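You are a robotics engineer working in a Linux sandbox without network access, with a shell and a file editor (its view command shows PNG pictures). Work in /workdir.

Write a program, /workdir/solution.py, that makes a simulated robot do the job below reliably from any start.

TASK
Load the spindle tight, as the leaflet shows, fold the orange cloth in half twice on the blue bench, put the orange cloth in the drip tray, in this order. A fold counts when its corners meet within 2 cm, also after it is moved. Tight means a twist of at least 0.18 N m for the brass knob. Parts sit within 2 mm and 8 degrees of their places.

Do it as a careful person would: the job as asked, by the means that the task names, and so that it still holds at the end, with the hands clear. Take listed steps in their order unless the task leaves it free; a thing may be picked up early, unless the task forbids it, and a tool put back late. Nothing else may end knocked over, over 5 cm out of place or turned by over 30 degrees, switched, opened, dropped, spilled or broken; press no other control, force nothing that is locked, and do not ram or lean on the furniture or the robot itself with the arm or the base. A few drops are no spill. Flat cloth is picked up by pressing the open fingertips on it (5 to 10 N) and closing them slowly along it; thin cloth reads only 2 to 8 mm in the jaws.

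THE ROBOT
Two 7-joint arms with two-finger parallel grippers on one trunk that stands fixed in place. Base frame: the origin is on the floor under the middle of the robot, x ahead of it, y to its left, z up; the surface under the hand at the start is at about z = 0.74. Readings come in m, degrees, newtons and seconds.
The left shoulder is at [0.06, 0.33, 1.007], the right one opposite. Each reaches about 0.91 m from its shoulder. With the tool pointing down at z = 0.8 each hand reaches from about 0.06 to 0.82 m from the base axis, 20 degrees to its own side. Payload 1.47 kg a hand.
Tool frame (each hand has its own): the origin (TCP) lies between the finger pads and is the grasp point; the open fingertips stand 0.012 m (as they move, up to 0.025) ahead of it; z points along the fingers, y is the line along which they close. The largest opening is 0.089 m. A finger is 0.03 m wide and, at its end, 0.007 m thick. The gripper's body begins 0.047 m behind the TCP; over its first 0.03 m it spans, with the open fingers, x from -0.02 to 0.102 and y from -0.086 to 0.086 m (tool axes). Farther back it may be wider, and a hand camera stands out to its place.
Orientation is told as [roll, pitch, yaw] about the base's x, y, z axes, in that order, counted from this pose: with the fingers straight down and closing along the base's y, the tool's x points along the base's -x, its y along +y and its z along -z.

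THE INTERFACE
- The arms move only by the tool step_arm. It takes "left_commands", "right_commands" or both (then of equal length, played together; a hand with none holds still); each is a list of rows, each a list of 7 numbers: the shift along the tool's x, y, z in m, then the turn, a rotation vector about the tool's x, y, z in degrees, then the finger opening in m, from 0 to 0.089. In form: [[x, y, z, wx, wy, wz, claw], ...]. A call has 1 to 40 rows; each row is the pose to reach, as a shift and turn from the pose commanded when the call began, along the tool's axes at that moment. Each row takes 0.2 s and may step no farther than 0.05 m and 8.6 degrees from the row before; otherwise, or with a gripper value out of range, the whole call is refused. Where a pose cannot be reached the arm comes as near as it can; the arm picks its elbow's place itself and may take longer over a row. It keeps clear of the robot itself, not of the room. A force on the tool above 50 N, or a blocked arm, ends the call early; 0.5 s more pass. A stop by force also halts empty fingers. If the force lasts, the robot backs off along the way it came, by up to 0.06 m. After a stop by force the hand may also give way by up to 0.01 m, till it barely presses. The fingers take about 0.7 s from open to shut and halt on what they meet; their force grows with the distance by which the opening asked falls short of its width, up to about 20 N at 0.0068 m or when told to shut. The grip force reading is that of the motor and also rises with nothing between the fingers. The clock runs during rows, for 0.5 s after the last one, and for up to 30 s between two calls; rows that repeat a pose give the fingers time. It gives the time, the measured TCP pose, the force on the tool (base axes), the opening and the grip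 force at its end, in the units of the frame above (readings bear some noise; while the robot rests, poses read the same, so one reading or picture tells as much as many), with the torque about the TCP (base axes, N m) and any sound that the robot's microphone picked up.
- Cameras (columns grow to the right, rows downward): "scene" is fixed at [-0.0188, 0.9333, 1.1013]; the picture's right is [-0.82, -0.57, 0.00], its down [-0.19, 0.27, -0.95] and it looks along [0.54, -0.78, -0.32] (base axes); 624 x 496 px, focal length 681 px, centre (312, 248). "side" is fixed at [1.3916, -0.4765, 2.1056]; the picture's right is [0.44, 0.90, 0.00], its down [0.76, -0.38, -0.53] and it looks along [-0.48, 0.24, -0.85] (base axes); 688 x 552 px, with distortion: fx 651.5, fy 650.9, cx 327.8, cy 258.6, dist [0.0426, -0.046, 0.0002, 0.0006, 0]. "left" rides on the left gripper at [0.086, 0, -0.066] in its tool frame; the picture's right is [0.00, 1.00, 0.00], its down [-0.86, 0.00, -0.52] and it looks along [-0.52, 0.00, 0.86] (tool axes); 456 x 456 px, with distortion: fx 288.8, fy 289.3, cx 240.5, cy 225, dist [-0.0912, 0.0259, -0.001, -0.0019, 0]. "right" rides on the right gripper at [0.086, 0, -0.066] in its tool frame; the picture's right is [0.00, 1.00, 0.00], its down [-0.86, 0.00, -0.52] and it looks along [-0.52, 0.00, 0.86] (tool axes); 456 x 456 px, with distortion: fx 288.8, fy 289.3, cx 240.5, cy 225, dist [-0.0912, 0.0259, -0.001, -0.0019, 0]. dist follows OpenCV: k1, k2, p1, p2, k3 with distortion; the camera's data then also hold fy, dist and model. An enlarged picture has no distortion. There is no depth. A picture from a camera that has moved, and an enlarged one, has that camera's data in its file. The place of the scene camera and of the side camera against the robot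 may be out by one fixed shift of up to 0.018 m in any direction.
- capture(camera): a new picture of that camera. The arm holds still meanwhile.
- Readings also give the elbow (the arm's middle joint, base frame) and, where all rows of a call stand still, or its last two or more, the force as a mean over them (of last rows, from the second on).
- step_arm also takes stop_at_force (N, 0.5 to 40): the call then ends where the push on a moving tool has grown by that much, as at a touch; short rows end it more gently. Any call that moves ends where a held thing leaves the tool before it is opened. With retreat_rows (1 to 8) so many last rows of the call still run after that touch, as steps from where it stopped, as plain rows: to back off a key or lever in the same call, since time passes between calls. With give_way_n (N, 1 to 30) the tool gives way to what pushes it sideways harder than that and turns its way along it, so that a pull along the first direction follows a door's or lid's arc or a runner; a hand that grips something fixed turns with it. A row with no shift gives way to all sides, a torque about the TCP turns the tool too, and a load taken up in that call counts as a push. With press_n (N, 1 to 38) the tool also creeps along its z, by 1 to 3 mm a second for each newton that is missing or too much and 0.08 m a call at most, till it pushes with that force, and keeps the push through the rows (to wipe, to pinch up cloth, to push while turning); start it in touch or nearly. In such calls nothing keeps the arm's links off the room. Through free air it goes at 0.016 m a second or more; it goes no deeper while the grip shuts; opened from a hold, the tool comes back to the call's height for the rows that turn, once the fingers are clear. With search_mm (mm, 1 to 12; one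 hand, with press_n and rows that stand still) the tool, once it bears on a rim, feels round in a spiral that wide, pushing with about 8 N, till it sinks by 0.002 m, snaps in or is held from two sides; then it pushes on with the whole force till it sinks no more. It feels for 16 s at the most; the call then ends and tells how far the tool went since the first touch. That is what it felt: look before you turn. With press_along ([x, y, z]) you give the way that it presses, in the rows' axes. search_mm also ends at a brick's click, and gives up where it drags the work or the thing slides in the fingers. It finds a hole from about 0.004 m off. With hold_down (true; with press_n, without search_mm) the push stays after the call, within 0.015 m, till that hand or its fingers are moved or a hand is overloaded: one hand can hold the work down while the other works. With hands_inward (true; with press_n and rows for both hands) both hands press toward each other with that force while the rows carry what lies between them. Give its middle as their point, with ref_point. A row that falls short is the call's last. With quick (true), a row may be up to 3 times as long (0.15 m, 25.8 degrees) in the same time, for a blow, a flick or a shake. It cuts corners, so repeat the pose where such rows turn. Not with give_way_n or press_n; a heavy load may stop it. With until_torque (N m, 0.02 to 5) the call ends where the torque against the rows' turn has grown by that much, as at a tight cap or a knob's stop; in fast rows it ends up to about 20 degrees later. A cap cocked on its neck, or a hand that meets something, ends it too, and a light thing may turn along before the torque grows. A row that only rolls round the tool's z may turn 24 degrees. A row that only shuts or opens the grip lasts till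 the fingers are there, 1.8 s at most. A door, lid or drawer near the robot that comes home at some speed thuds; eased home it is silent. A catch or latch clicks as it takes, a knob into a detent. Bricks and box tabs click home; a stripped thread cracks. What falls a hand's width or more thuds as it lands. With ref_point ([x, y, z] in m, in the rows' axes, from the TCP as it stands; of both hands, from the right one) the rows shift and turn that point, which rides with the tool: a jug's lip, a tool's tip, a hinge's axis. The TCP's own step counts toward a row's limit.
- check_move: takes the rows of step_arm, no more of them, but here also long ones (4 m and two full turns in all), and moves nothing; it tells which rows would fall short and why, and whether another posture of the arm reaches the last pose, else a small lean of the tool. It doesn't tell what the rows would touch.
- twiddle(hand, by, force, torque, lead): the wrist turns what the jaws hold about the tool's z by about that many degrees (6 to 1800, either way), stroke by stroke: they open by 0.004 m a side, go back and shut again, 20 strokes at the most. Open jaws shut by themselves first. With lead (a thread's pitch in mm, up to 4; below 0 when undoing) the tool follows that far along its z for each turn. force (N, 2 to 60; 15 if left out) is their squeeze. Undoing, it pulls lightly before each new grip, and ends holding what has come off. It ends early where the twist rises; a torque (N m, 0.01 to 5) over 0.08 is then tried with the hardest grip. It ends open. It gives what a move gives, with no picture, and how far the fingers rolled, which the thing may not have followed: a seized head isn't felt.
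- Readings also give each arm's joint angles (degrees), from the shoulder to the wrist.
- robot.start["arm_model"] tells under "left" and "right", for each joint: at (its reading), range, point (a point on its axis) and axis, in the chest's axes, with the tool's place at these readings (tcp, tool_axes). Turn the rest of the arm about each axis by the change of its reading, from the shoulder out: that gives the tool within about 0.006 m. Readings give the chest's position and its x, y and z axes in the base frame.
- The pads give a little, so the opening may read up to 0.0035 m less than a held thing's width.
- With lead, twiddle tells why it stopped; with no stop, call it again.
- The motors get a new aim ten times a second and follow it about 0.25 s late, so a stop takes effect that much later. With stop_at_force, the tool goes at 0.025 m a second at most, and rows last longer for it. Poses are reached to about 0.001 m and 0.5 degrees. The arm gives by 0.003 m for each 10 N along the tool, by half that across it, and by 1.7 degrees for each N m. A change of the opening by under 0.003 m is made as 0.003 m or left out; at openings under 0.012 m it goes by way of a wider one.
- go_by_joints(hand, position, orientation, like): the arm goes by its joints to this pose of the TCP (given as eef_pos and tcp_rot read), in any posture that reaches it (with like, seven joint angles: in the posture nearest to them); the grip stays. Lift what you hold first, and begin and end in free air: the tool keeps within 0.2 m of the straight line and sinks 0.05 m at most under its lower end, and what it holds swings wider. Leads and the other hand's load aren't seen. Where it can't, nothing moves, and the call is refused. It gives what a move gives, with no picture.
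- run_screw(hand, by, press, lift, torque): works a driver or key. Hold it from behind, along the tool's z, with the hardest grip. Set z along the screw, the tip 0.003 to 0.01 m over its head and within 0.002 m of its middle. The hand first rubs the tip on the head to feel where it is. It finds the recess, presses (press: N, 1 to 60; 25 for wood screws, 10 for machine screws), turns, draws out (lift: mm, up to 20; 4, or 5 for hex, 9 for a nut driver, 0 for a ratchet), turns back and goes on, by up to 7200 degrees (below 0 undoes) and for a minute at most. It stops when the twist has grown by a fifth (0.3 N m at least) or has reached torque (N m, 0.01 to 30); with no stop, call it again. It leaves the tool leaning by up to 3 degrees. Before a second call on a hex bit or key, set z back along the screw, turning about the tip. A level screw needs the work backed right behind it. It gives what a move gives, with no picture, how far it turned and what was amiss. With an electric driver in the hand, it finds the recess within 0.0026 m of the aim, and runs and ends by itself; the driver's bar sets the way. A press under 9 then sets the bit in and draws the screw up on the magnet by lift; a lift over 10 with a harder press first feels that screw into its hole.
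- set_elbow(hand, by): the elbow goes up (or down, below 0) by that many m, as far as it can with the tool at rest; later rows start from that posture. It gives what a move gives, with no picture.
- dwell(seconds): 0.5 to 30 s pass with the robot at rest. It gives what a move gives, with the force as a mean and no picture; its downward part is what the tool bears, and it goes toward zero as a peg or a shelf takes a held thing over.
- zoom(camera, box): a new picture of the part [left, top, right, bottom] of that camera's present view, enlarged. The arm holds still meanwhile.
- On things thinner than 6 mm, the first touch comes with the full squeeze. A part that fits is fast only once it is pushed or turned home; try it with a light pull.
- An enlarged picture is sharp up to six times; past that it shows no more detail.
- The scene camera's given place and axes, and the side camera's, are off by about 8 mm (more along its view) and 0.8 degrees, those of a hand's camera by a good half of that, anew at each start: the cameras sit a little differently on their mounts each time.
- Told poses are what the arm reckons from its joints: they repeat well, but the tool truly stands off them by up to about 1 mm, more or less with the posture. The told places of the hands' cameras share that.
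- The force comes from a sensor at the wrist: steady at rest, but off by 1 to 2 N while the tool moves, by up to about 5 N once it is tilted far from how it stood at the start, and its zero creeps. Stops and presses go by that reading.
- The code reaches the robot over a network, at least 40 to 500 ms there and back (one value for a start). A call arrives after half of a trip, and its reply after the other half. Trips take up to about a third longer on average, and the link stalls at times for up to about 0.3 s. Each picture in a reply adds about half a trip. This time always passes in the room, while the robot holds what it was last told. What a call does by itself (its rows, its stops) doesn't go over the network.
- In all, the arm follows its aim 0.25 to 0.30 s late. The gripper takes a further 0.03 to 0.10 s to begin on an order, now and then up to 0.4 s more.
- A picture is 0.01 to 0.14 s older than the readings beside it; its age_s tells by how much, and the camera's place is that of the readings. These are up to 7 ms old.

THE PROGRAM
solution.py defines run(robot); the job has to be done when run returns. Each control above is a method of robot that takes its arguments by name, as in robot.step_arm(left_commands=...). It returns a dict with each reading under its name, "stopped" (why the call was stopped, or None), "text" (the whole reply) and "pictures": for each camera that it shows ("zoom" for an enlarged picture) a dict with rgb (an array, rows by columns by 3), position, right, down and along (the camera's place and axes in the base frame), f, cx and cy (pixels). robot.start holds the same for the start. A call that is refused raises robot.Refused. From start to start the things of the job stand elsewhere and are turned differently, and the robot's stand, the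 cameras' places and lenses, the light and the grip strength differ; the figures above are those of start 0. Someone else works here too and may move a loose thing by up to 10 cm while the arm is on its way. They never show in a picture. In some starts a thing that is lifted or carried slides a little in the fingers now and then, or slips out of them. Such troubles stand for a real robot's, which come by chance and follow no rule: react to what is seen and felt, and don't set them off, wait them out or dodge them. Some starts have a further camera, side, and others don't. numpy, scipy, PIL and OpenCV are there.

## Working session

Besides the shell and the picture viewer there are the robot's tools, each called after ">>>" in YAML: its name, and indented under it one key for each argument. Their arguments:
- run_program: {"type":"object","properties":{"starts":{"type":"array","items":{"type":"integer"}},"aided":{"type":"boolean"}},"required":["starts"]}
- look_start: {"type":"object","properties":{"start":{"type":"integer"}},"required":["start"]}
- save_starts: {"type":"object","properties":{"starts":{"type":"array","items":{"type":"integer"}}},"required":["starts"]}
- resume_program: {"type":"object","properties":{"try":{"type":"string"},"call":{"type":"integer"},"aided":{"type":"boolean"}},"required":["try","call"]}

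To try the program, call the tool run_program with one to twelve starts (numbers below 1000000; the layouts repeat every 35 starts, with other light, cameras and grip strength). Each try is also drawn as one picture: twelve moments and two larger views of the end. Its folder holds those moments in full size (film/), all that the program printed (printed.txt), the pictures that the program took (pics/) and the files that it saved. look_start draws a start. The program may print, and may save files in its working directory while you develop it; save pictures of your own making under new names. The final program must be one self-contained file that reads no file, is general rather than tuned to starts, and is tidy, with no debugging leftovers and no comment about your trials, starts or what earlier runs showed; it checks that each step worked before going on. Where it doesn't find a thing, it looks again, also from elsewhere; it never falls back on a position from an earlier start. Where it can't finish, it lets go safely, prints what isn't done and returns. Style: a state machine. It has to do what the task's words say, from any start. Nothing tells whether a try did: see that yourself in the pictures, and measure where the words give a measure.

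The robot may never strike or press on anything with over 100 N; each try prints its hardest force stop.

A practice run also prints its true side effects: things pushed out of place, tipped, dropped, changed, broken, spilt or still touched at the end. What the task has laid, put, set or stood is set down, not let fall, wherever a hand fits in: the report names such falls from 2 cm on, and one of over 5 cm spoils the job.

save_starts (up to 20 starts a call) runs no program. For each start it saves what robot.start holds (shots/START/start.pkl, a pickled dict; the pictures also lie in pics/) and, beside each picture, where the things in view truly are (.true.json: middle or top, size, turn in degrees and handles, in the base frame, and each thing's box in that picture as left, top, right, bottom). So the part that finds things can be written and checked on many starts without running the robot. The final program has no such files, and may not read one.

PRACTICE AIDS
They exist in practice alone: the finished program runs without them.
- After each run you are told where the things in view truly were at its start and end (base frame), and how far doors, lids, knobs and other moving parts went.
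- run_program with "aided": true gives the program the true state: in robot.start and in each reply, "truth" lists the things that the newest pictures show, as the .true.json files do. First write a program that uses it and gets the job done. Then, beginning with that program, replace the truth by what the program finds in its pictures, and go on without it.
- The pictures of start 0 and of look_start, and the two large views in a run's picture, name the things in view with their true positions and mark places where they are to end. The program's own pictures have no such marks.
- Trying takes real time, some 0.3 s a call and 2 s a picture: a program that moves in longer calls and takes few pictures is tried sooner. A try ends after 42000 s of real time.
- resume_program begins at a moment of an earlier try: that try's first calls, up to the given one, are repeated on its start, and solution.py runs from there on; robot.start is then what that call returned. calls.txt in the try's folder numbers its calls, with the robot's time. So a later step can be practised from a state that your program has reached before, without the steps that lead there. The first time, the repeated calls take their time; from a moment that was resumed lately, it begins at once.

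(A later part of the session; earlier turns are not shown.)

```bash
cd /workdir && sed -n 1,520p solution.py
```

```text
"""Loads the dipping spindle, folds the orange cloth twice and lays it in the drip tray.

Lengths are in metres, angles in degrees, places in the base frame unless said otherwise.
"""
from contextlib import suppress
from functools import cached_property, partial
from itertools import product
from typing import NamedTuple

import cv2
import numpy as np
from scipy.ndimage import binary_propagation
from scipy.optimize import least_squares
from scipy.spatial.distance import cdist
from scipy.spatial.transform import Rotation

# ---------------------------------------------------------------------------------------------
# The things of the job
# ---------------------------------------------------------------------------------------------

LEFT, RIGHT = 'left', 'right'
SIDE = {LEFT: 1, RIGHT: -1}
UP = np.array([0.0, 0.0, 1.0])
BENCH = 0.74
SHAFT_TIP = BENCH + 0.110
TRAVEL = SHAFT_TIP + 0.04           # fingertips at this height clear all but the leaflet
LEAFLET_WIDTH, LEAFLET_HEIGHT, LEAFLET_DEPTH, LEAFLET_LEAN = 0.42, 0.265, 0.2, 30.0
TRAY_SIDE, TRAY_HEIGHT = 0.225, 0.02
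THREAD_PITCH_MM = 1.25
KNOB_NECK_RADIUS, KNOB_NECK_HEIGHT = 0.008, 0.011
KNOB_SLOPE = 0.45                   # of its axis, when it lies on both its head and its neck
CLOTH_SIDE = 0.292


class Kind(NamedTuple):
    """A round thing. Standing, it shows round edges of the radii `rings`, at least this clearly."""
    name: str
    radius: float
    height: float
    rings: tuple
    clarity: float = 0.55


DISC = Kind('spindle', 0.035, 0.008, (0.035,), 0.33)
SPACER = Kind('spacer', 0.008, 0.014, (0.0042, 0.0084))
LARGE = Kind('large stator', 0.024, 0.020, (0.0041, 0.0086))
MEDIUM = Kind('medium stator', 0.020, 0.017, (0.0041, 0.0086))
SMALL = Kind('small stator', 0.016, 0.015, (0.0041, 0.0086))
KNOB = Kind('knob', 0.013, 0.023, (0.0121,), 0.63)
STATORS = (LARGE, MEDIUM, SMALL)
KINDS = (DISC, SPACER, *STATORS, KNOB)
STACK = (SPACER, LARGE, SPACER, MEDIUM, SPACER, SMALL, KNOB)     # the leaflet's order


class Thing:
    """A round thing, where it was last seen, and the way its axis points from foot to top."""

    def __init__(self, kind, place, axis=UP):
        self.kind, self.place, self.axis = kind, at(place, BENCH), axis
        self.way_from_cloth = None

    @property
    def stands(self):
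        return self.axis[2] > 0.5

    @property
    def lies(self):
        return abs(self.axis[2]) < 0.5

    @property
    def height(self):
        return 2 * self.kind.radius if self.lies else self.kind.height

    @property
    def centre(self):
        return self.place + UP * self.height / 2


class Hold(NamedTuple):
    """A part in the left hand: its foot in the tool's frame, and the lean that has that lowest."""
    kind: Kind
    width: float
    foot: np.ndarray
    lean: float
    fit_to_load: bool


class Trouble(Exception):
    """A step did not work out."""


# ---------------------------------------------------------------------------------------------
# Geometry of the hand
# ---------------------------------------------------------------------------------------------

CAMERA_PLACE = np.array([0.086, 0.0, -0.066])
CAMERA_TILT = 31.1
LONGEST_REACH = 0.638               # from the shoulder to the wrist


def at(point, z):
    return np.array([point[0], point[1], z])


def unit(vector):
    return vector / np.linalg.norm(vector)


def heading(vector):
    return np.degrees(np.arctan2(vector[1], vector[0]))


def direction(angle):
    return np.array([np.cos(np.radians(angle)), np.sin(np.radians(angle)), 0.0])


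def tool_axes(roll, pitch, yaw):
    turn = Rotation.from_euler('xyz', [roll, pitch, yaw], degrees=True)
    return turn.as_matrix() @ np.diag([-1.0, 1.0, -1.0])


def finger_reach(width):
    """How far the fingertips stand ahead of the TCP; they swing on 55 mm links."""
    return np.sqrt(0.055 ** 2 - (width / 2 - 0.009) ** 2) - 0.030


class Pose(NamedTuple):
    """TCP and opening. At yaw 0 the camera is on the robot's side; lean tips the hand toward it."""
    point: np.ndarray
    yaw: float
    lean: float
    width: float

    @property
    def axes(self):
        return tool_axes(0.0, -self.lean, self.yaw)

    @classmethod
    def placing(cls, own, point, yaw, lean, width):
        """The pose that brings `own`, a point in the tool's frame, to `point`."""
        return cls(point - tool_axes(0.0, -lean, yaw) @ own, yaw, lean, width)

    @classmethod
    def tips(cls, point, yaw, lean, width):
        """The pose whose lowest fingertip edge is at `point`."""
        return cls.placing([0.012 * np.sign(lean), 0.0, finger_reach(width)], point, yaw, lean, width)

    def moved(self, shift):
        return self._replace(point=self.point + shift)

    def opened(self, width):
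        return self._replace(width=width)

    def toward(self, other, share):
        return Pose(*(a + (b - a) * share for a, b in zip(self, other)))

    def outline(self):
        """Points all over the hand, for clearance checks."""
        half, tip = self.width / 2, finger_reach(self.width)
        boxes = [((-0.015, 0.015), (half, half + 0.008), (tip - 0.012, tip)),
                 ((-0.015, 0.015), (half, half + 0.016), (tip - 0.040, tip - 0.012)),
                 ((-0.015, 0.015), (0.0, half + 0.030), (-0.047, tip - 0.040)),
                 ((-0.020, 0.020), (0.0, 0.080), (-0.077, -0.047)),
                 ((-0.040, 0.040), (0.0, 0.075), (-0.160, -0.077)),
                 ((-0.060, 0.090), (0.0, 0.020), (-0.140, -0.100)),
                 ((0.070, 0.105), (0.0, 0.015), (-0.100, -0.055)),
                 ((-0.045, 0.045), (0.045, 0.045), (-0.280, -0.160))]
        points = np.vstack([np.mgrid[tuple(slice(a, b, 1j * (2 + (b - a) // 0.009)) for a, b in box)]
                            .reshape(3, -1).T for box in boxes])
        return np.vstack([points, points * [1, -1, 1]]) @ self.axes.T + self.point


# ---------------------------------------------------------------------------------------------
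# The arms
# ---------------------------------------------------------------------------------------------

class Arms:
    """Plays paths of poses and keeps track of what each arm was last told."""

    def __init__(self, robot):
        self.robot, self.reply = robot, robot.start
        self.shoulder, self.aim, self.aim_axes = {}, {}, {}
        for hand in (LEFT, RIGHT):
            self.shoulder[hand] = np.add(robot.start['chest position'],
                                         robot.start['arm_model'][hand]['point'][0])
            self.aim[hand] = Pose(self.point(hand), 0.0, 0.0, min(self.width(hand), 0.089))
            self.take_reading(hand)

    def call(self, name, **arguments):
        try:
            reply = getattr(self.robot, name)(**arguments)
        except self.robot.Refused as refusal:
            raise Trouble(f'{name} was refused') from refusal
        if 'left_eef_pos' in reply:
            self.reply = reply
        return reply

    def point(self, hand):
        return np.array(self.reply[hand + '_eef_pos'], float)

    def axes(self, hand):
        return tool_axes(*self.reply[hand + '_tcp_rot'])

    def width(self, hand):
        return self.reply[hand + '_gripper_width']

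    def lift_force(self, hand):
        return self.reply[hand + '_wrist_force'][2]

    def azimuth(self, hand, point):
        return heading(np.subtract(point[:2], self.shoulder[hand][:2]))

    def wound(self, hand, pose):
        """The same pose, its yaw counted within the one full turn that the last joint allows."""
        stop = self.azimuth(hand, pose.point)
        return pose._replace(yaw=stop + (pose.yaw - stop) % 360)

    def turn(self, hand, pose):
        return (pose.yaw - self.azimuth(hand, pose.point)) % 360

    def wrist(self, hand, pose):
        along = pose.axes[:, 2]
        flange = pose.point - 0.247 * along
        outward = direction(self.azimuth(hand, flange))
        return flange - 0.076 * unit(outward - (outward @ along) * along)

    def reaches(self, hand, pose):
        """Whether the pose keeps off a stretched or folded arm, a straight wrist and the last joint's stops."""
        turn = self.turn(hand, pose)
        return (0.19 < np.linalg.norm(self.wrist(hand, pose) - self.shoulder[hand]) < LONGEST_REACH
                and 14 < turn < 346 and (pose.lean > -35 or abs(turn - 180) > 50))

    def drawn_in(self, hand, pose):
        """The pose, brought toward the shoulder as far as it takes to keep the arm from stretching."""
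        out = self.wrist(hand, pose) - self.shoulder[hand]
        return pose.moved(-unit(at(out, 0.0)) * max(0.0, np.linalg.norm(out) - LONGEST_REACH))

    def take_reading(self, hand):
        """Takes the measured pose for the commanded one."""
        point, axes = self.point(hand), self.axes(hand)
        near = self.azimuth(hand, point) + 180 + SIDE[hand] * self.reply[hand + '_joint angles'][6]
        yaw = near + (heading(axes[:, 1]) - 90 - near + 180) % 360 - 180
        lean = heading([-axes[2, 2], axes[:, 2] @ direction(yaw)])
        self.aim[hand], self.aim_axes[hand] = Pose(point, yaw, lean, self.aim[hand].width), axes

    def error(self, hand, pose):
        turn = Rotation.from_matrix(self.axes(hand).T @ pose.axes).magnitude()
        return np.linalg.norm(self.point(hand) - pose.point), np.degrees(turn)

    def play(self, paths, step=0.04, ramp=0, hold=0, **options):
        """Moves the hands through their waypoints together; returns why it stopped early, or None.

        A row covers `step` at most. With `ramp`, each leg takes so many rows and the fingers move
        evenly over them; `hold` repeats the last pose.
        """
        tracks = [{hand: self.aim[hand] for hand in paths}]
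        for goals in zip(*paths.values()):
            legs = {hand: (tracks[-1][hand], goal) for hand, goal in zip(paths, goals)}
            count = int(np.ceil(max(max(np.linalg.norm(b.point - a.point) / step, ramp, 1,
                                        np.hypot(b.yaw - a.yaw, b.lean - a.lean) / 7.5)
                                    for a, b in legs.values())))
            tracks += [{hand: (a if ramp else a.opened(b.width)).toward(b, row / count)
                        for hand, (a, b) in legs.items()} for row in range(1, count + 1)]
        tracks = tracks[1:] + tracks[-1:] * hold
        turns = any(abs(row[hand].yaw - self.aim[hand].yaw) > 150 for row in tracks for hand in row)
        size = 20 if turns else 40
        for first in range(0, len(tracks), size):
            stopped = self._send(tracks[first:first + size], options)
            if stopped:
                return stopped
        return None

    def _send(self, rows, options):
        commands = {}
        for hand in rows[0]:
            origin, back = self.aim[hand].point, self.aim_axes[hand].T
            commands[hand + '_commands'] = [
                [*(back @ (row[hand].point - origin)).tolist(),
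                 *Rotation.from_matrix(back @ row[hand].axes).as_rotvec(degrees=True).tolist(),
                 float(row[hand].width)] for row in rows]
        stopped = self.call('step_arm', **commands, **options)['stopped']
        for hand in rows[0]:
            pose = rows[-1][hand]
            if stopped:
                pose = min((row[hand] for row in rows[::-1]),
                           key=lambda pose: np.dot(self.error(hand, pose), [1, 0.001]))
            if stopped or 'press_n' in options:
                pose = pose._replace(point=self.point(hand))
            self.aim[hand], self.aim_axes[hand] = pose, pose.axes
        return stopped

    def move(self, hand, *poses, **options):
        return self.play({hand: poses}, **options)

    def sweep(self, paths, **options):
        """Plays paths that have to be run to their end, whatever a resting hand says of its grip."""
        for remainder in (paths, {hand: [poses[-1]] * 2 for hand, poses in paths.items()}):
            stopped = self.play(remainder, **options)
            if stopped and ('held thing' not in stopped or any(f'{hand} hand' in stopped for hand in paths)):
                raise Trouble(stopped)
            errors = np.array([self.error(hand, poses[-1]) for hand, poses in paths.items()])
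            if (errors < [0.01, 3]).all():
                return
        for hand in paths:
            self.take_reading(hand)
        raise Trouble('an arm fell short')

    def go(self, hand, *poses, **options):
        self.sweep({hand: poses}, **options)

    def settle(self, hand, pose):
        """Goes to a pose in free air and takes out what is left of the error."""
        self.go(hand, pose, hold=1)
        distance, turn = self.error(hand, pose)
        if distance > 0.0005 or turn > 0.5:
            self.take_reading(hand)
            self.go(hand, pose, hold=1)

    def touch_down(self, hand, pose):
        """Goes down till it touches; tells whether that is at the pose. An early stop is tried again."""
        for _ in range(3):
            self.move(hand, pose.moved(-UP * 0.006), stop_at_force=3)
            if self.point(hand)[2] < pose.point[2] + 0.0035:
                break
        return abs(self.point(hand)[2] - pose.point[2]) < 0.0035

    def grip(self, hand, width):
        for _ in range(3):
            if not self.move(hand, self.aim[hand].opened(width)):
                return

    def swing(self, hand, pose, wrist=80):
        """Goes by the joints to a pose high in free air, into the posture with the elbow up."""
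        pose = self.wound(hand, pose)
        azimuth = self.azimuth(hand, pose.point)
        roll = np.clip(pose.yaw - azimuth - 180, -170, 170)
        like = [-SIDE[hand] * azimuth, 0, 0, 120, 0, wrist, SIDE[hand] * roll]
        for goal in (pose, pose.moved(UP * 0.04), pose.moved(UP * 0.08)):
            with suppress(Trouble):
                self.call('go_by_joints', hand=hand, position=goal.point.tolist(),
                          orientation=[0.0, float(-goal.lean), float((goal.yaw + 180) % 360 - 180)],
                          like=[float(angle) for angle in like])
                self.aim[hand], self.aim_axes[hand] = goal.opened(self.aim[hand].width), goal.axes
                return
        raise Trouble(f'the {hand} arm finds no way round')


# ---------------------------------------------------------------------------------------------
# Pictures
# ---------------------------------------------------------------------------------------------

TINTS = np.float32([[-1, 0, 1], [-1, 1, 0], [1 / 3] * 3])      # blueness, greenness, lightness of log RGB
BENCH_TINTS = np.float32([0.32, 0.18, 0.0])                     # in neutral light


class View:
    """A picture with its camera; `fix` is the mount's error (shift, turn) in the camera's axes."""

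    def __init__(self, picture, fix):
        self.picture = picture
        told = np.array([picture['right'], picture['down'], picture['along']], float).T
        self.centre = picture['position'] + told @ fix[:3]
        self.axes = told @ Rotation.from_rotvec(fix[3:]).as_matrix()
        self.focal = np.array([picture['f'], picture.get('fy', picture['f'])])
        self.middle = np.array([picture['cx'], picture['cy']])
        self.bend = np.array(picture.get('dist', np.zeros(5)), float)

    def pixels(self, points):
        local = (points - self.centre) @ self.axes
        x, y = np.moveaxis(np.clip(local[..., :2] / np.maximum(local[..., 2:], 1e-6), -3, 3), -1, 0)
        k1, k2, p1, p2, k3 = self.bend
        r2 = x * x + y * y
        radial = 1 + r2 * (k1 + r2 * (k2 + r2 * k3))
        bent = np.stack([x * radial + 2 * p1 * x * y + p2 * (r2 + 2 * x * x),
                         y * radial + 2 * p2 * x * y + p1 * (r2 + 2 * y * y)], -1)
        return (bent * self.focal + self.middle).astype(np.float32)

    def sample(self, image, points, outside=0.0):
        """The image's values at a two-dimensional array of points."""
        return cv2.remap(image, self.pixels(points), None, cv2.INTER_LINEAR, borderValue=outside)

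    def sight_line(self, point):
        return point + np.linspace(0, 1, 100)[:, None] * (self.centre - point)

    @cached_property
    def shade(self):
        return np.log(cv2.GaussianBlur(self.picture['rgb'].astype(np.float32), (0, 0), 0.7) + 8)

    @cached_property
    def washed_out(self):
        red = self.shade[..., 0]
        return red > max(np.log(255), red.min())

    @cached_property
    def bench_tints(self):
        """The tints of the bluest large area that is neither dark nor washed out."""
        tints = self.shade[~self.washed_out] @ TINTS.T
        lit = tints[tints[:, 2] >= min(np.log(45), np.median(tints[:, 2]))]
        return np.median(lit[lit[:, 0] > np.percentile(lit[:, 0], 90) - 0.12], axis=0)

    @cached_property
    def tints(self):
        """The tints of every pixel, counted from the bench's."""
        return np.moveaxis(self.shade @ TINTS.T - np.maximum(self.bench_tints, 0.55 * BENCH_TINTS), -1, 0)

    @cached_property
    def bluish(self):
        """Whatever has the bench's hue, however dark."""
        blue, green, _ = self.tints
        return np.clip((blue + 0.22) / 0.12, 0, 1) * (green < 0.15 + blue / 2)

    @cached_property
    def bench(self):
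        return self.bluish * (self.tints[2] > -0.7)

    @cached_property
    def cloth(self):
        """Broad orange areas, and the washed-out, yellower ones that adjoin them."""
        blue, green, light = self.tints
        block = np.ones((int(self.focal[0] * 0.006 / (self.centre[2] - BENCH)) * 2 + 1,) * 2, np.uint8)
        warm = (blue < -0.7) & (light > -1.0)
        orange, pale = (cv2.morphologyEx(np.uint8(warm & (green < limit)), cv2.MORPH_OPEN, block)
                        for limit in (-0.42, np.where(self.washed_out, -0.28, -0.42)))
        return binary_propagation(orange, mask=pale).astype(np.float32)

    @cached_property
    def brass(self):
        blue, green, _ = self.tints
        return ((blue < -0.55) & (green > -0.42)).astype(np.float32)

    @cached_property
    def clutter(self):
        """Whatever is neither bench nor cloth."""
        return 1 - np.maximum(self.bench, cv2.dilate(self.cloth, np.ones((3, 3), np.uint8)))


class Eyes:
    """The hand cameras."""

    def __init__(self, arms):
        self.arms = arms
        self.fix, self.gains = {hand: np.zeros(6) for hand in (LEFT, RIGHT)}, {}
        for hand, fix in self.fix.items():
            blue, green, _ = BENCH_TINTS - View(arms.robot.start['pictures'][hand], fix).bench_tints
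            self.gains[hand] = np.exp(np.array([0.0, green, blue]) - min(0.0, green, blue))

    def view(self, hand, picture):
        """The picture, rid of its camera's colour cast."""
        return View(dict(picture, rgb=np.minimum(picture['rgb'] * self.gains[hand], 255)), self.fix[hand])

    def look(self, hand):
        return self.view(hand, self.arms.call('capture', camera=hand)['pictures'][hand])

    def close_up(self, hand, point, size):
        """An enlarged picture of what lies within `size` of the point."""
        lens, axes = self.arms.robot.start['pictures'][hand], self.arms.axes(hand)
        sin, cos = np.sin(np.radians(CAMERA_TILT)), np.cos(np.radians(CAMERA_TILT))
        local = np.array([[0, 1, 0], [-cos, 0, -sin], [-sin, 0, cos]]) @ (
            axes.T @ (point - self.arms.point(hand)) - CAMERA_PLACE)
        middle = local[:2] / local[2] * lens['f'] + [lens['cx'], lens['cy']]
        half = min(lens['f'] * size / local[2], 220)
        middle = np.clip(middle, half, np.array(lens['rgb'].shape[1::-1]) - half)
        box = [int(round(value)) for value in (*(middle - half), *(middle + half))]
        return self.view(hand, self.arms.call('zoom', camera=hand, box=box)['pictures']['zoom'])

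    def calibrate(self, hand, sightings):
        """Fits the mount's error to (view, point) sightings of one point; returns that point."""
        def misfit(guess):
            terms = [guess[:3] / 0.008, guess[3:6] / 0.008]
            for view, point in sightings:
                fixed = View(view.picture, guess[:6])
                ray = fixed.axes @ view.axes.T @ (point - view.centre)
                seen = fixed.centre + ray * (point[2] - fixed.centre[2]) / ray[2]
                terms.append((seen[:2] - guess[6:]) / 0.0004)
            return np.concatenate(terms)

        fit = least_squares(misfit, np.r_[self.fix[hand], sightings[-1][1][:2]], x_scale=0.001)
        if np.abs(fit.fun).max() > 4:
            raise Trouble('the sightings do not agree')
        self.fix[hand] = fit.x[:6]
        return at(fit.x[6:], BENCH)


# ---------------------------------------------------------------------------------------------
# Finding round things
# ---------------------------------------------------------------------------------------------

def grid(middle, half, step, yaw=0.0):
    """A level square of points; its first index runs along the heading `yaw`."""
    ticks = np.arange(-round(half / step), round(half / step) + 1) * step
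    return middle + ticks[:, None, None] * direction(yaw) + ticks[:, None] * direction(yaw + 90)


def band(inner, outer):
    """Weights that average over a ring of so many cells, and each cell's bearing from its middle."""
    ticks = np.arange(-int(outer + 1), int(outer + 1) + 1)
    cells = np.add.outer(ticks, 1j * ticks)
    weights = np.clip(np.minimum(np.abs(cells) - inner, outer - np.abs(cells)) + 0.5, 0, 1)
    return weights / weights.sum(), np.angle(cells)


def peak(score):
    return np.unravel_index(score.argmax(), score.shape)


def footprints(view, kind, points, step):
    """How well a standing thing of this kind at each point would fill its outline, and no more."""
    solid = np.minimum(*(view.sample(view.clutter, points + UP * share * kind.height, 0.5)
                         for share in (0.4, 1.0)))
    radius, gap = kind.radius / step, 0.001 / step
    whole, rim, round_it = (cv2.filter2D(solid, -1, band(inner, outer)[0]) for inner, outer in (
        (-1, radius - gap), (radius - 4 * gap, radius - gap), (radius + 1.5 * gap, radius + 4.5 * gap)))
    return np.minimum(whole, rim) - round_it


def trace_ring(view, centre, radius, reach=0.001):
    """The points of the sharpest edge near a level circle."""
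    rays = np.array([direction(angle) for angle in range(0, 360, 5)])
    offsets = np.linspace(-reach, reach, 33)
    colours = np.exp(view.sample(view.shade, centre + rays[:, None] * (radius + offsets)[:, None]))
```

```bash
cd /workdir && sed -n 520,1000p solution.py
```

```text
    colours = np.exp(view.sample(view.shade, centre + rays[:, None] * (radius + offsets)[:, None]))
    steep = np.linalg.norm(np.gradient(colours, axis=1), axis=2)
    best = steep.max(1)
    weights = np.maximum(steep - 0.6 * best[:, None], 1e-9)
    edge = centre + rays * (radius + weights @ offsets / weights.sum(1))[:, None]
    return edge[best >= 0.3 * np.median(best)]


def find_rings(view, radii, centre, reach):
    """The middle of level concentric edges within `reach` of `centre`, and how clear they are."""
    step = 0.0003 + 0.005 * radii[-1]
    points = grid(centre, radii[-1] + reach + 4 * step, step)
    along, across = np.gradient(cv2.GaussianBlur(view.sample(view.shade, points), (0, 0), 1), axis=(0, 1))
    edges = ((along + 1j * across) ** 2).mean(-1)       # squared, so either polarity counts
    edges /= np.abs(edges) + 0.02 ** 2
    score = 0
    for radius in radii:
        weights, bearing = band(radius / step - 1, radius / step + 1)
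        score += (cv2.filter2D(edges.real, -1, weights * np.cos(2 * bearing))
                  + cv2.filter2D(edges.imag, -1, weights * np.sin(2 * bearing))) / len(radii)
    score[np.linalg.norm(points - centre, axis=2) > reach] = 0
    centre = points[peak(score)]
    edge = [trace_ring(view, centre, radius)[:, :2] for radius in radii]
    fit = least_squares(lambda x: np.concatenate([np.hypot(*(ring - x[:2]).T) - radius * x[2]
                                                  for ring, radius in zip(edge, radii)]),
                        [*centre[:2], 1.0], loss='soft_l1', f_scale=1e-4, x_scale=[1e-3, 1e-3, 0.1])
    return at(fit.x, centre[2]), score.max()


def find_standing(view, kind, guess, reach=0.012):
    """The thing of this kind that stands on one of its ends near `guess`, or None."""
    def is_brass(centre):
        return view.sample(view.brass, grid(centre, 0.008, 0.0005)).mean() > 0.2

    top = at(guess, BENCH + kind.height)
    if kind is KNOB:
        neck, score = find_rings(view, (SPACER.rings[0], KNOB_NECK_RADIUS), top, reach + 0.005)
        if score > SPACER.clarity:
            return Thing(kind, neck, -UP) if is_brass(neck) else None
    centre, score = find_rings(view, kind.rings, top, reach)
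    if score > kind.clarity and (kind in (DISC, KNOB) or not is_brass(centre)):
        return Thing(kind, centre)
    return None


def silhouette(view, thing, points, step):
    """The cells of the grid `points` that a lying thing hides."""
    kind, turn = thing.kind, np.linspace(0, 2 * np.pi, 32)[:, None]
    side = unit(np.cross(UP, thing.axis))
    rim = np.cos(turn) * side + np.sin(turn) * np.cross(thing.axis, side)
    neck = KNOB_NECK_HEIGHT if kind is KNOB else 0.0
    mask = np.zeros(points.shape[:2], np.uint8)
    for radius, ends in ((kind.radius, (neck, kind.height)), (KNOB_NECK_RADIUS, (0.0, neck))):
        rays = np.vstack([thing.centre + thing.axis * (end - kind.height / 2) + radius * rim
                          for end in ends]) - view.centre
        cast = view.centre + rays * (points[0, 0, 2] - view.centre[2]) / rays[:, 2:]
        cells = np.round((cast - points[0, 0])[:, 1::-1] / step * 16).astype(np.int32)
        cv2.fillConvexPoly(mask, cv2.convexHull(cells), 1, shift=4)
    return mask


def find_lying(view, kinds, guess, reach=0.012, axis=None):
    """The thing of one of these kinds that lies near `guess`, roughly along `axis` if given, or None."""
    step, fits = 0.0004, []
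    for kind in kinds:
        if axis is None:
            ways = product(range(0, 360 if kind is KNOB else 180, 5), {0.0, KNOB_SLOPE * (kind is KNOB)})
        else:
            ways = product(heading(axis) + np.arange(-15, 16, 5), [KNOB_SLOPE * (axis[2] > 0)])
        middle, half = at(guess, BENCH + kind.radius), 1.7 * kind.radius + 0.004
        points = grid(middle, half, step)
        solid = view.sample(view.clutter if kind in STATORS else np.minimum(view.clutter, 1 - view.bluish),
                            grid(middle, half + reach, step), 0.5)
        for yaw, slope in ways:
            way = unit(direction(yaw) + UP * slope)
            mask = silhouette(view, Thing(kind, guess, way), points, step)
            inner = mask - cv2.erode(mask, None, iterations=4)
            outer = cv2.dilate(mask, None, iterations=4) - mask
            weights = (mask / mask.sum() + inner / inner.sum()) / 2 - outer / outer.sum()
            score = cv2.matchTemplate(solid, weights.astype(np.float32), cv2.TM_CCORR)
            shift = (np.array(peak(score)) - (len(score) - 1) / 2) * step
            fits.append((score.max(), Thing(kind, guess + at(shift, 0), way)))
    score, thing = max(fits, key=lambda fit: fit[0])
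    return thing if score > (0.6 if axis is None else 0.5) else None


def identify(view, guess):
    """The thing that a close-up shows near `guess`, or None."""
    points, fits = grid(guess, 0.055, 0.0006), []
    for kind in KINDS:
        score = footprints(view, kind, points, 0.0006)
        score[np.linalg.norm(points - guess, axis=2) > 0.012] = 0
        fits.append((score.max(), kind, points[peak(score)]))
    for score, kind, place in sorted(fits, key=lambda fit: -fit[0]):
        thing = find_standing(view, kind, place, 0.005) if score > 0.35 else None
        if thing:
            return thing
    return find_lying(view, set(STACK), guess)


def way_from_cloth(view, thing):
    """The level way out from cloth that lies beside a thing or over it, or None."""
    reach = thing.kind.radius + 0.018
    points = grid(thing.centre, reach, 0.002)
    offsets = (thing.centre - points)[view.sample(view.cloth, points) > 0.5]
    offsets = offsets[np.linalg.norm(offsets, axis=1) < reach]
    return direction(heading(offsets.mean(0))) if len(offsets) > 10 else None


def find_spots(view, middle, half):
    """The places within `half` of `middle` where something round seems to be, the clearest first."""
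    points, spots = grid(middle, half, 0.002), []
    scores = np.array([footprints(view, kind, points, 0.002) for kind in KINDS])
    while scores.max() > 0.48:
        which, *cell = peak(scores)
        spots.append(points[tuple(cell)])
        for score, kind in zip(scores, KINDS):
            score[np.linalg.norm(points - spots[-1], axis=2) < KINDS[which].radius + 0.8 * kind.radius] = 0
    return spots


# ---------------------------------------------------------------------------------------------
# Finding the leaflet, the cloth and the tray
# ---------------------------------------------------------------------------------------------

class Leaflet(NamedTuple):
    """The middle of the leaflet's front edge on the bench, and the level way that it leans."""
    place: np.ndarray
    yaw: float

    def distance(self, points):
        side, depth, height = np.array([direction(self.yaw + 90), direction(self.yaw), UP]) @ (
            points - self.place).T
        lean = np.radians(LEAFLET_LEAN)
        return np.max([height * np.sin(lean) - depth * np.cos(lean), depth - LEAFLET_DEPTH,
                       np.abs(side) - LEAFLET_WIDTH / 2, height - LEAFLET_HEIGHT], axis=0).min()


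def best_turned(score_of, middle, half, step, yaws):
    """The score, place and yaw of the highest peak of `score_of` over turned grids."""
    fits = []
    for yaw in yaws:
        points = grid(middle, half, step, yaw)
        score = score_of(points)
        fits.append((score.max(), points[peak(score)], yaw))
    return max(fits, key=lambda fit: fit[0])


def find_leaflet(view, middle):
    """Looks for a long straight edge with the bench before it and white paper behind it."""
    paper, step = view.clutter * (view.tints[2] > -0.1), 0.003

    def score_of(points):
        edge = np.roll(view.sample(paper, points), -1, 0) * np.roll(view.sample(view.bench, points), 1, 0)
        return cv2.blur(edge, (round(LEAFLET_WIDTH / step), 1), borderType=cv2.BORDER_CONSTANT)

    score, place, yaw = best_turned(score_of, middle, 0.36, step, np.arange(-40.0, 41.0))
    return Leaflet(place, yaw) if score > 0.35 else None


def find_tray(view, middle):
    """Looks for a square of the tray's size with bench all round it; returns its middle and yaw."""
    step = 0.003
    inner, gap, outer = (2 * round((TRAY_SIDE + more) / step / 2) + 1 for more in (-0.004, 0.008, 0.04))

    def score_of(points):
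        bench = view.sample(view.bench, points)
        round_it = (cv2.boxFilter(bench, -1, (outer, outer), normalize=False)
                    - cv2.boxFilter(bench, -1, (gap, gap), normalize=False)) / (outer ** 2 - gap ** 2)
        return cv2.blur(view.sample(1 - view.bench, points), (inner, inner)) ** 3 * round_it

    score, place, yaw = best_turned(score_of, at(middle, BENCH + TRAY_HEIGHT), 0.33, step,
                                    np.arange(-45.0, 45.0, 1.5))
    return (at(place, BENCH), yaw) if score > 0.65 else None


class Cloth(NamedTuple):
    """The rectangle that the cloth covers; `yaw` is the heading of its length, roughly ahead."""
    middle: np.ndarray
    yaw: float
    length: float
    width: float

    @property
    def ahead(self):
        return direction(self.yaw)

    @property
    def left(self):
        return direction(self.yaw + 90)

    def measures(self, length, width, slack=0.03):
        """Whether it covers these shares of its side."""
        excess = np.array([self.length - length * CLOTH_SIDE, self.width - width * CLOTH_SIDE])
        return -0.02 < excess.min() and excess.max() < slack


def find_cloth(view, middle, thickness=0.002):
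    """The cloth within sight, or None."""
    step = 0.0015
    points = grid(at(middle, BENCH + thickness), 0.42, step)
    mask = (view.sample(view.cloth, points) > 0.5).astype(np.uint8)
    outlines = cv2.findContours(mask, cv2.RETR_EXTERNAL, cv2.CHAIN_APPROX_NONE)[0]
    outline = max(outlines, key=cv2.contourArea, default=None)
    if outline is None or cv2.contourArea(outline) * step ** 2 < 0.004:
        return None
    edge = points[outline[:, 0, 1], outline[:, 0, 0]]
    yaw = (45 - cv2.minAreaRect(outline)[2]) % 90 - 45
    axes = np.array([direction(yaw), direction(yaw + 90), UP])
    low, high = np.percentile(edge @ axes.T, [8, 92], axis=0)
    return Cloth(at((low + high) / 2 @ axes, BENCH), yaw, *(high - low + step)[:2])


def cloth_across(view, point, yaw):
    """The middle and the length of the cloth along the line through a point."""
    step = 0.001
    points = grid(at(point, BENCH + 0.002), 0.18, step, yaw)[:, 170:191]
    cover = view.sample(view.cloth, points)
    return at(np.tensordot(cover, points) / max(cover.sum(), 1.0), BENCH), cover.mean(1).sum() * step


def room_beside(view, ends, out):
    """How far the bench is bare beside the cloth's edge between two points."""
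    gaps = np.arange(0.007, 0.07, 0.002)
    taken = (view.sample(view.bench, np.linspace(*ends, 80) + gaps[:, None, None] * out) < 0.5).sum(1) > 1
    return 0.0 if taken[0] else gaps[taken].min(initial=gaps[-1])


def cloth_has_moved(before, now, margin, arch):
    """Whether the cloth's edges differ by over `margin` between two views; it may stand `arch` high."""
    step = 0.003
    points = grid(at(now.centre, BENCH + 0.002), 0.21, step)
    block = np.ones((2 * round(margin / step) + 1,) * 2, np.uint8)
    changed = sum((cv2.erode(before.sample(was, points), block)
                   * now.sample(has, points) * now.sample(has, points + UP * arch)).sum()
                  for was, has in ((before.bench, now.cloth), (before.cloth, now.bench)))
    return changed * step ** 2 > 0.001


# ---------------------------------------------------------------------------------------------
# The job
# ---------------------------------------------------------------------------------------------

# Where the left hand looks from: the point under its gaze, its lean and its turn from the shoulder.
OUTLOOKS = (((0.56, 0.25), -31, 180), ((0.36, 0.25), -12, 180), ((0.62, 0.02), -31, 180),
            ((0.52, 0.44), -22, 180), ((0.36, 0.34), -31, 100), ((0.36, -0.02), -12, 180),
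            ((0.36, 0.18), -31, 260), ((0.56, -0.22), -31, 180))
# The ways to pinch two layers at their loose edges, in turn: how far in, how hard, what openings count.
EDGE_PINCHES = ((0.016, 13, (0.0038, 0.008)), (0.026, 15, (0.0035, 0.008)),
                (0.015, 18, (0.0036, 0.008)), (0.022, 15, (0.003, 0.013)))
PART_SETBACKS, CLOTH_SETBACKS = 24, 10      # the most in a row, with no progress between them
FINGER_ROOM = 0.016                 # beside the cloth, for fingers that overhang its edge
CARRYING_STEP = 0.022               # per row
GAP = 0.016                         # how much wider than a part the fingers open round it
YAWS = np.arange(0.0, 360.0, 10.0)
RAISING_LEAN = -58.0                # tips a fallen part up far enough for it to settle on its foot
HOLDING_LEAN = -64.0                # keeps the hand on the spindle's foot under the other hand
LOW_REACH = 0.46                    # a hand that leans so far gets no nearer to its shoulder


class Job:
    """A state machine: each state does one step, checks it and returns the next state."""

    def __init__(self, robot):
        self.arms = Arms(robot)
        self.eyes = Eyes(self.arms)
        self.calibrated = False
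        self.views, self.loose, self.spindle, self.leaflet = [], [], None, None
        self.held, self.loaded, self.tight = None, 0, False
        self.cloth = Cloth(np.array([0.48, -0.07, BENCH]), 0.0, CLOTH_SIDE, CLOTH_SIDE)
        self.folds, self.stowed, self.setbacks = 0, False, 0

    def run(self):
        state, best = self.wake, (0, False, 0)
        while state:
            try:
                state = state()
            except (Trouble, ValueError) as trouble:
                print(f'{state.__name__}: {trouble}')
                state = self.recover
            progress = (self.loaded, self.tight, self.folds)
            if progress > best:
                self.setbacks, best = 0, progress
            if state == self.recover:
                self.setbacks += 1
                if self.setbacks > (CLOTH_SETBACKS if self.tight else PART_SETBACKS):
                    state = self.give_up

    def next_step(self):
        if not self.calibrated:
            return self.calibrate
        if self.held:
            return self.put_down
        if self.loaded < len(STACK):
            return self.feel_stack if STACK[self.loaded] in self.missing() else self.fetch
        return self.hold_base

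    def recover(self):
        self.free_hands()
        if self.held and self.views:
            return self.put_down
        return self.inspect_cloth if self.tight else self.survey

    def give_up(self):
        """Lifts the hands clear, stands a held part on the bench and tells what is left to do."""
        for step in (self.free_hands, self.survey, self.put_down):
            try:
                step()
            except (Trouble, ValueError) as trouble:
                print(f'letting go: {trouble}')
            if not self.held:
                break
        missing = [(self.tight, 'the spindle is not loaded tight'),
                   (self.folds == 2, 'the cloth is not folded twice'),
                   (self.stowed, 'the cloth is not in the drip tray')]
        print('Not done: ' + '; '.join(text for done, text in missing if not done) + '.')

    # ----- moving about -----

    @property
    def stack_top(self):
        return BENCH + DISC.height + sum(kind.height for kind in STACK[:self.loaded])

    @property
    def headroom(self):
        """The height at which the fingertips travel; a part is carried no higher than it has to be."""
        return TRAVEL - 0.012 if self.held else TRAVEL + 0.012 * (self.loaded == len(STACK))

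    def stack_distance(self, points):
        posts, top = [(0.005, SHAFT_TIP)], BENCH
        for kind in (DISC, *STACK[:self.loaded]):
            top += kind.height
            posts.append((kind.radius, top))
        apart = np.hypot(*(points - self.spindle.place)[:, :2].T)
        return min(np.maximum(apart - radius, points[:, 2] - top).min() for radius, top in posts)

    def clearance(self, pose, but=None):
        """The least distance between the hand and the things round it."""
        points = pose.outline()
        posts = [(thing.place, thing.kind.radius + 0.004 * (not thing.stands), BENCH + thing.height)
                 for thing in self.loose if thing is not but]
        posts += [(shoulder, 0.07, 1.1) for shoulder in self.arms.shoulder.values()]
        gaps = [np.maximum(np.hypot(*(points - place)[:, :2].T) - radius, points[:, 2] - top).min()
                for place, radius, top in posts]
        if self.spindle and self.spindle is not but:
            gaps.append(self.stack_distance(points))
        return min(gaps + ([self.leaflet.distance(points)] if self.leaflet else []))

    def within_reach(self, hand, pose):
        return self.arms.reaches(hand, pose) and self.arms.reaches(hand, self.above(pose))

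    def has_room(self, pose, but=None, margin=0.004):
        return self.within_reach(LEFT, pose) and self.clearance(pose, but) > margin

    def choose(self, poses, but=None, room=0.02):
        """The left hand's pose with the most room; after a setback, one from another side if it can."""
        def merit(pose):
            return (min(self.clearance(pose, but), room) - 2e-4 * abs(pose.lean)
                    - 1e-5 * abs(pose.yaw - liked) - 0.03 * np.linalg.norm(pose.point - aim.point))

        aim = self.arms.aim[LEFT]
        liked = self.arms.wound(LEFT, aim._replace(yaw=aim.yaw + 100 * self.setbacks)).yaw
        best = max((self.arms.wound(LEFT, pose) for pose in poses if self.within_reach(LEFT, pose)),
                   key=merit, default=None)
        if best is None or self.clearance(best, but) < 0:
            raise Trouble('there is no room for the hand')
        return best

    @staticmethod
    def above(pose, height=TRAVEL):
        tips = pose.point + pose.axes[:, 2] * finger_reach(pose.width)
        return pose.moved(UP * max(0.0, height - tips[2]))

    def travel(self, hand, goal):
        """Lifts the hand clear of everything and takes it over its goal."""
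        arms = self.arms
        arms.take_reading(hand)
        start, end = (self.above(pose, self.headroom) for pose in (arms.aim[hand], arms.wound(hand, goal)))
        way = [arms.drawn_in(hand, start.toward(end, share)).opened(end.width)
               for share in (0.2, 0.4, 0.6, 0.8)]
        arms.go(hand, start, *way, end, step=CARRYING_STEP if self.held and hand == LEFT else 0.04)

    def carry_low(self, goal):
        """Takes the left hand over its goal by the lowest way that is clear."""
        def room(way):
            start, end = way
            return min(0.012, *(self.clearance(start.toward(end, share)) for share in np.linspace(0, 1, 16)))

        ways = [(self.above(self.arms.aim[LEFT], height), self.above(goal, height))
                for height in np.linspace(BENCH + 0.05, TRAVEL + 0.012, 9)]
        self.arms.go(LEFT, *max(ways, key=room), step=CARRYING_STEP)

    def park(self, hand):
        return Pose(self.arms.shoulder[hand] + [0.26, 0.12 * SIDE[hand], 0.05], 180.0, 0.0,
                    self.arms.aim[hand].width)

    def come_in_low(self, pose):
        """Swings the right hand into the posture that holds it nearly level, above and short of a pose."""
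        room = np.linalg.norm((pose.point - self.arms.shoulder[RIGHT])[:2]) - LOW_REACH
        self.arms.swing(RIGHT, pose.moved(UP * 0.2 + direction(pose.yaw) * np.clip(room, 0.0, 0.15)), wrist=-55)

    def leave_low(self):
        """Takes the load off the nearly level right hand, draws it back and swings it upright."""
        arms = self.arms
        for _ in range(6):
            arms.move(RIGHT, arms.aim[RIGHT].moved(UP * 0.007), step=0.004, hold=2)
            if arms.lift_force(RIGHT) < 2.5:
                break
        arms.take_reading(RIGHT)
        pose, back = arms.aim[RIGHT], direction(arms.aim[RIGHT].yaw)
        arms.go(RIGHT, pose.moved(UP * 0.008), pose.moved(UP * 0.015 + back * 0.05), step=0.012)
        room = np.linalg.norm((pose.point - arms.shoulder[RIGHT])[:2]) - LOW_REACH
        arms.go(RIGHT, pose.moved(UP * 0.2 + back * np.clip(room, 0.0, 0.08)))
        arms.swing(RIGHT, self.park(RIGHT))

    def free_hands(self):
        """Lifts both hands into free air. A part stays in the fingers, anything else is let go."""
        arms = self.arms
        if self.held and not self.grips(self.held.width):
            self.held = None
        for hand in (LEFT, RIGHT):
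            arms.take_reading(hand)
            if not (hand == LEFT and self.held):
                arms.grip(hand, min(arms.width(hand) + 0.016, 0.089))
            if hand == RIGHT and arms.aim[hand].lean < -45:
                self.leave_low()
            else:
                arms.move(hand, self.above(arms.aim[hand], TRAVEL + 0.012), step=0.02)
        arms.call('set_elbow', hand=LEFT, by=0.3)
        self.travel(RIGHT, self.park(RIGHT))

    # ----- finding things -----

    def wake(self):
        for hand in (RIGHT, LEFT):
            self.arms.swing(hand, self.park(hand))
        return self.survey

    def overlook(self, hand, point, lean=-CAMERA_TILT, turn=180):
        """A picture of the surroundings of a point, from high above it."""
        yaw = self.arms.azimuth(hand, point) + turn
        sight = np.array([-np.sin(np.radians(CAMERA_TILT)), 0.0, np.cos(np.radians(CAMERA_TILT))])
        pose = Pose.placing(CAMERA_PLACE + 0.43 * sight, at(point, BENCH), yaw, lean,
                            self.arms.aim[hand].width if self.held else 0.089)
        for back in sorted(np.arange(-0.1, 0.3, 0.02), key=abs):
            if self.arms.reaches(hand, pose.moved(direction(yaw) * back)):
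                self.travel(hand, pose.moved(direction(yaw) * back))
                return self.eyes.look(hand)
        raise Trouble('that place is out of sight')

    def missing(self):
        """The kinds of the parts that should lie loose on the bench and have not been seen."""
        kinds = list(STACK[self.loaded + bool(self.held):])
        for thing in self.loose:
            if thing.kind in kinds:
                kinds.remove(thing.kind)
        return kinds

    def is_new(self, view, spot, spindle_seen):
        """Whether a spot is open to the eye and not taken by a known thing."""
        sight = view.sight_line(spot + UP * 0.01)
        return not (cdist(sight[:85], self.arms.aim[LEFT].outline()).min() < 0.009
                    or self.leaflet and self.leaflet.distance(sight) < 0.002
                    or spindle_seen and self.stack_distance(sight) < 0.002
                    or any(np.linalg.norm(thing.place - spot) < thing.kind.radius + 0.008
                           for thing in self.loose))

    def survey(self):
        """Looks the bench over, from further places for as long as something is missing."""
        self.views, self.loose, spindle_seen = [], [], False
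        for point, lean, turn in OUTLOOKS:
            view = self.overlook(LEFT, point, lean, turn)
            self.views.append(view)
            if len(self.views) == 1 or not self.leaflet:
                self.leaflet = find_leaflet(view, np.array([0.68, 0.23, BENCH])) or self.leaflet
            spots = find_spots(view, at(point, BENCH), 0.36)
            if self.spindle and not spindle_seen:
                spots.insert(0, self.spindle.place)
            for spot in spots:
                if self.is_new(view, spot, spindle_seen) and (self.missing() or not spindle_seen):
                    close_up = self.eyes.close_up(LEFT, spot + UP * 0.01, 0.055)
```

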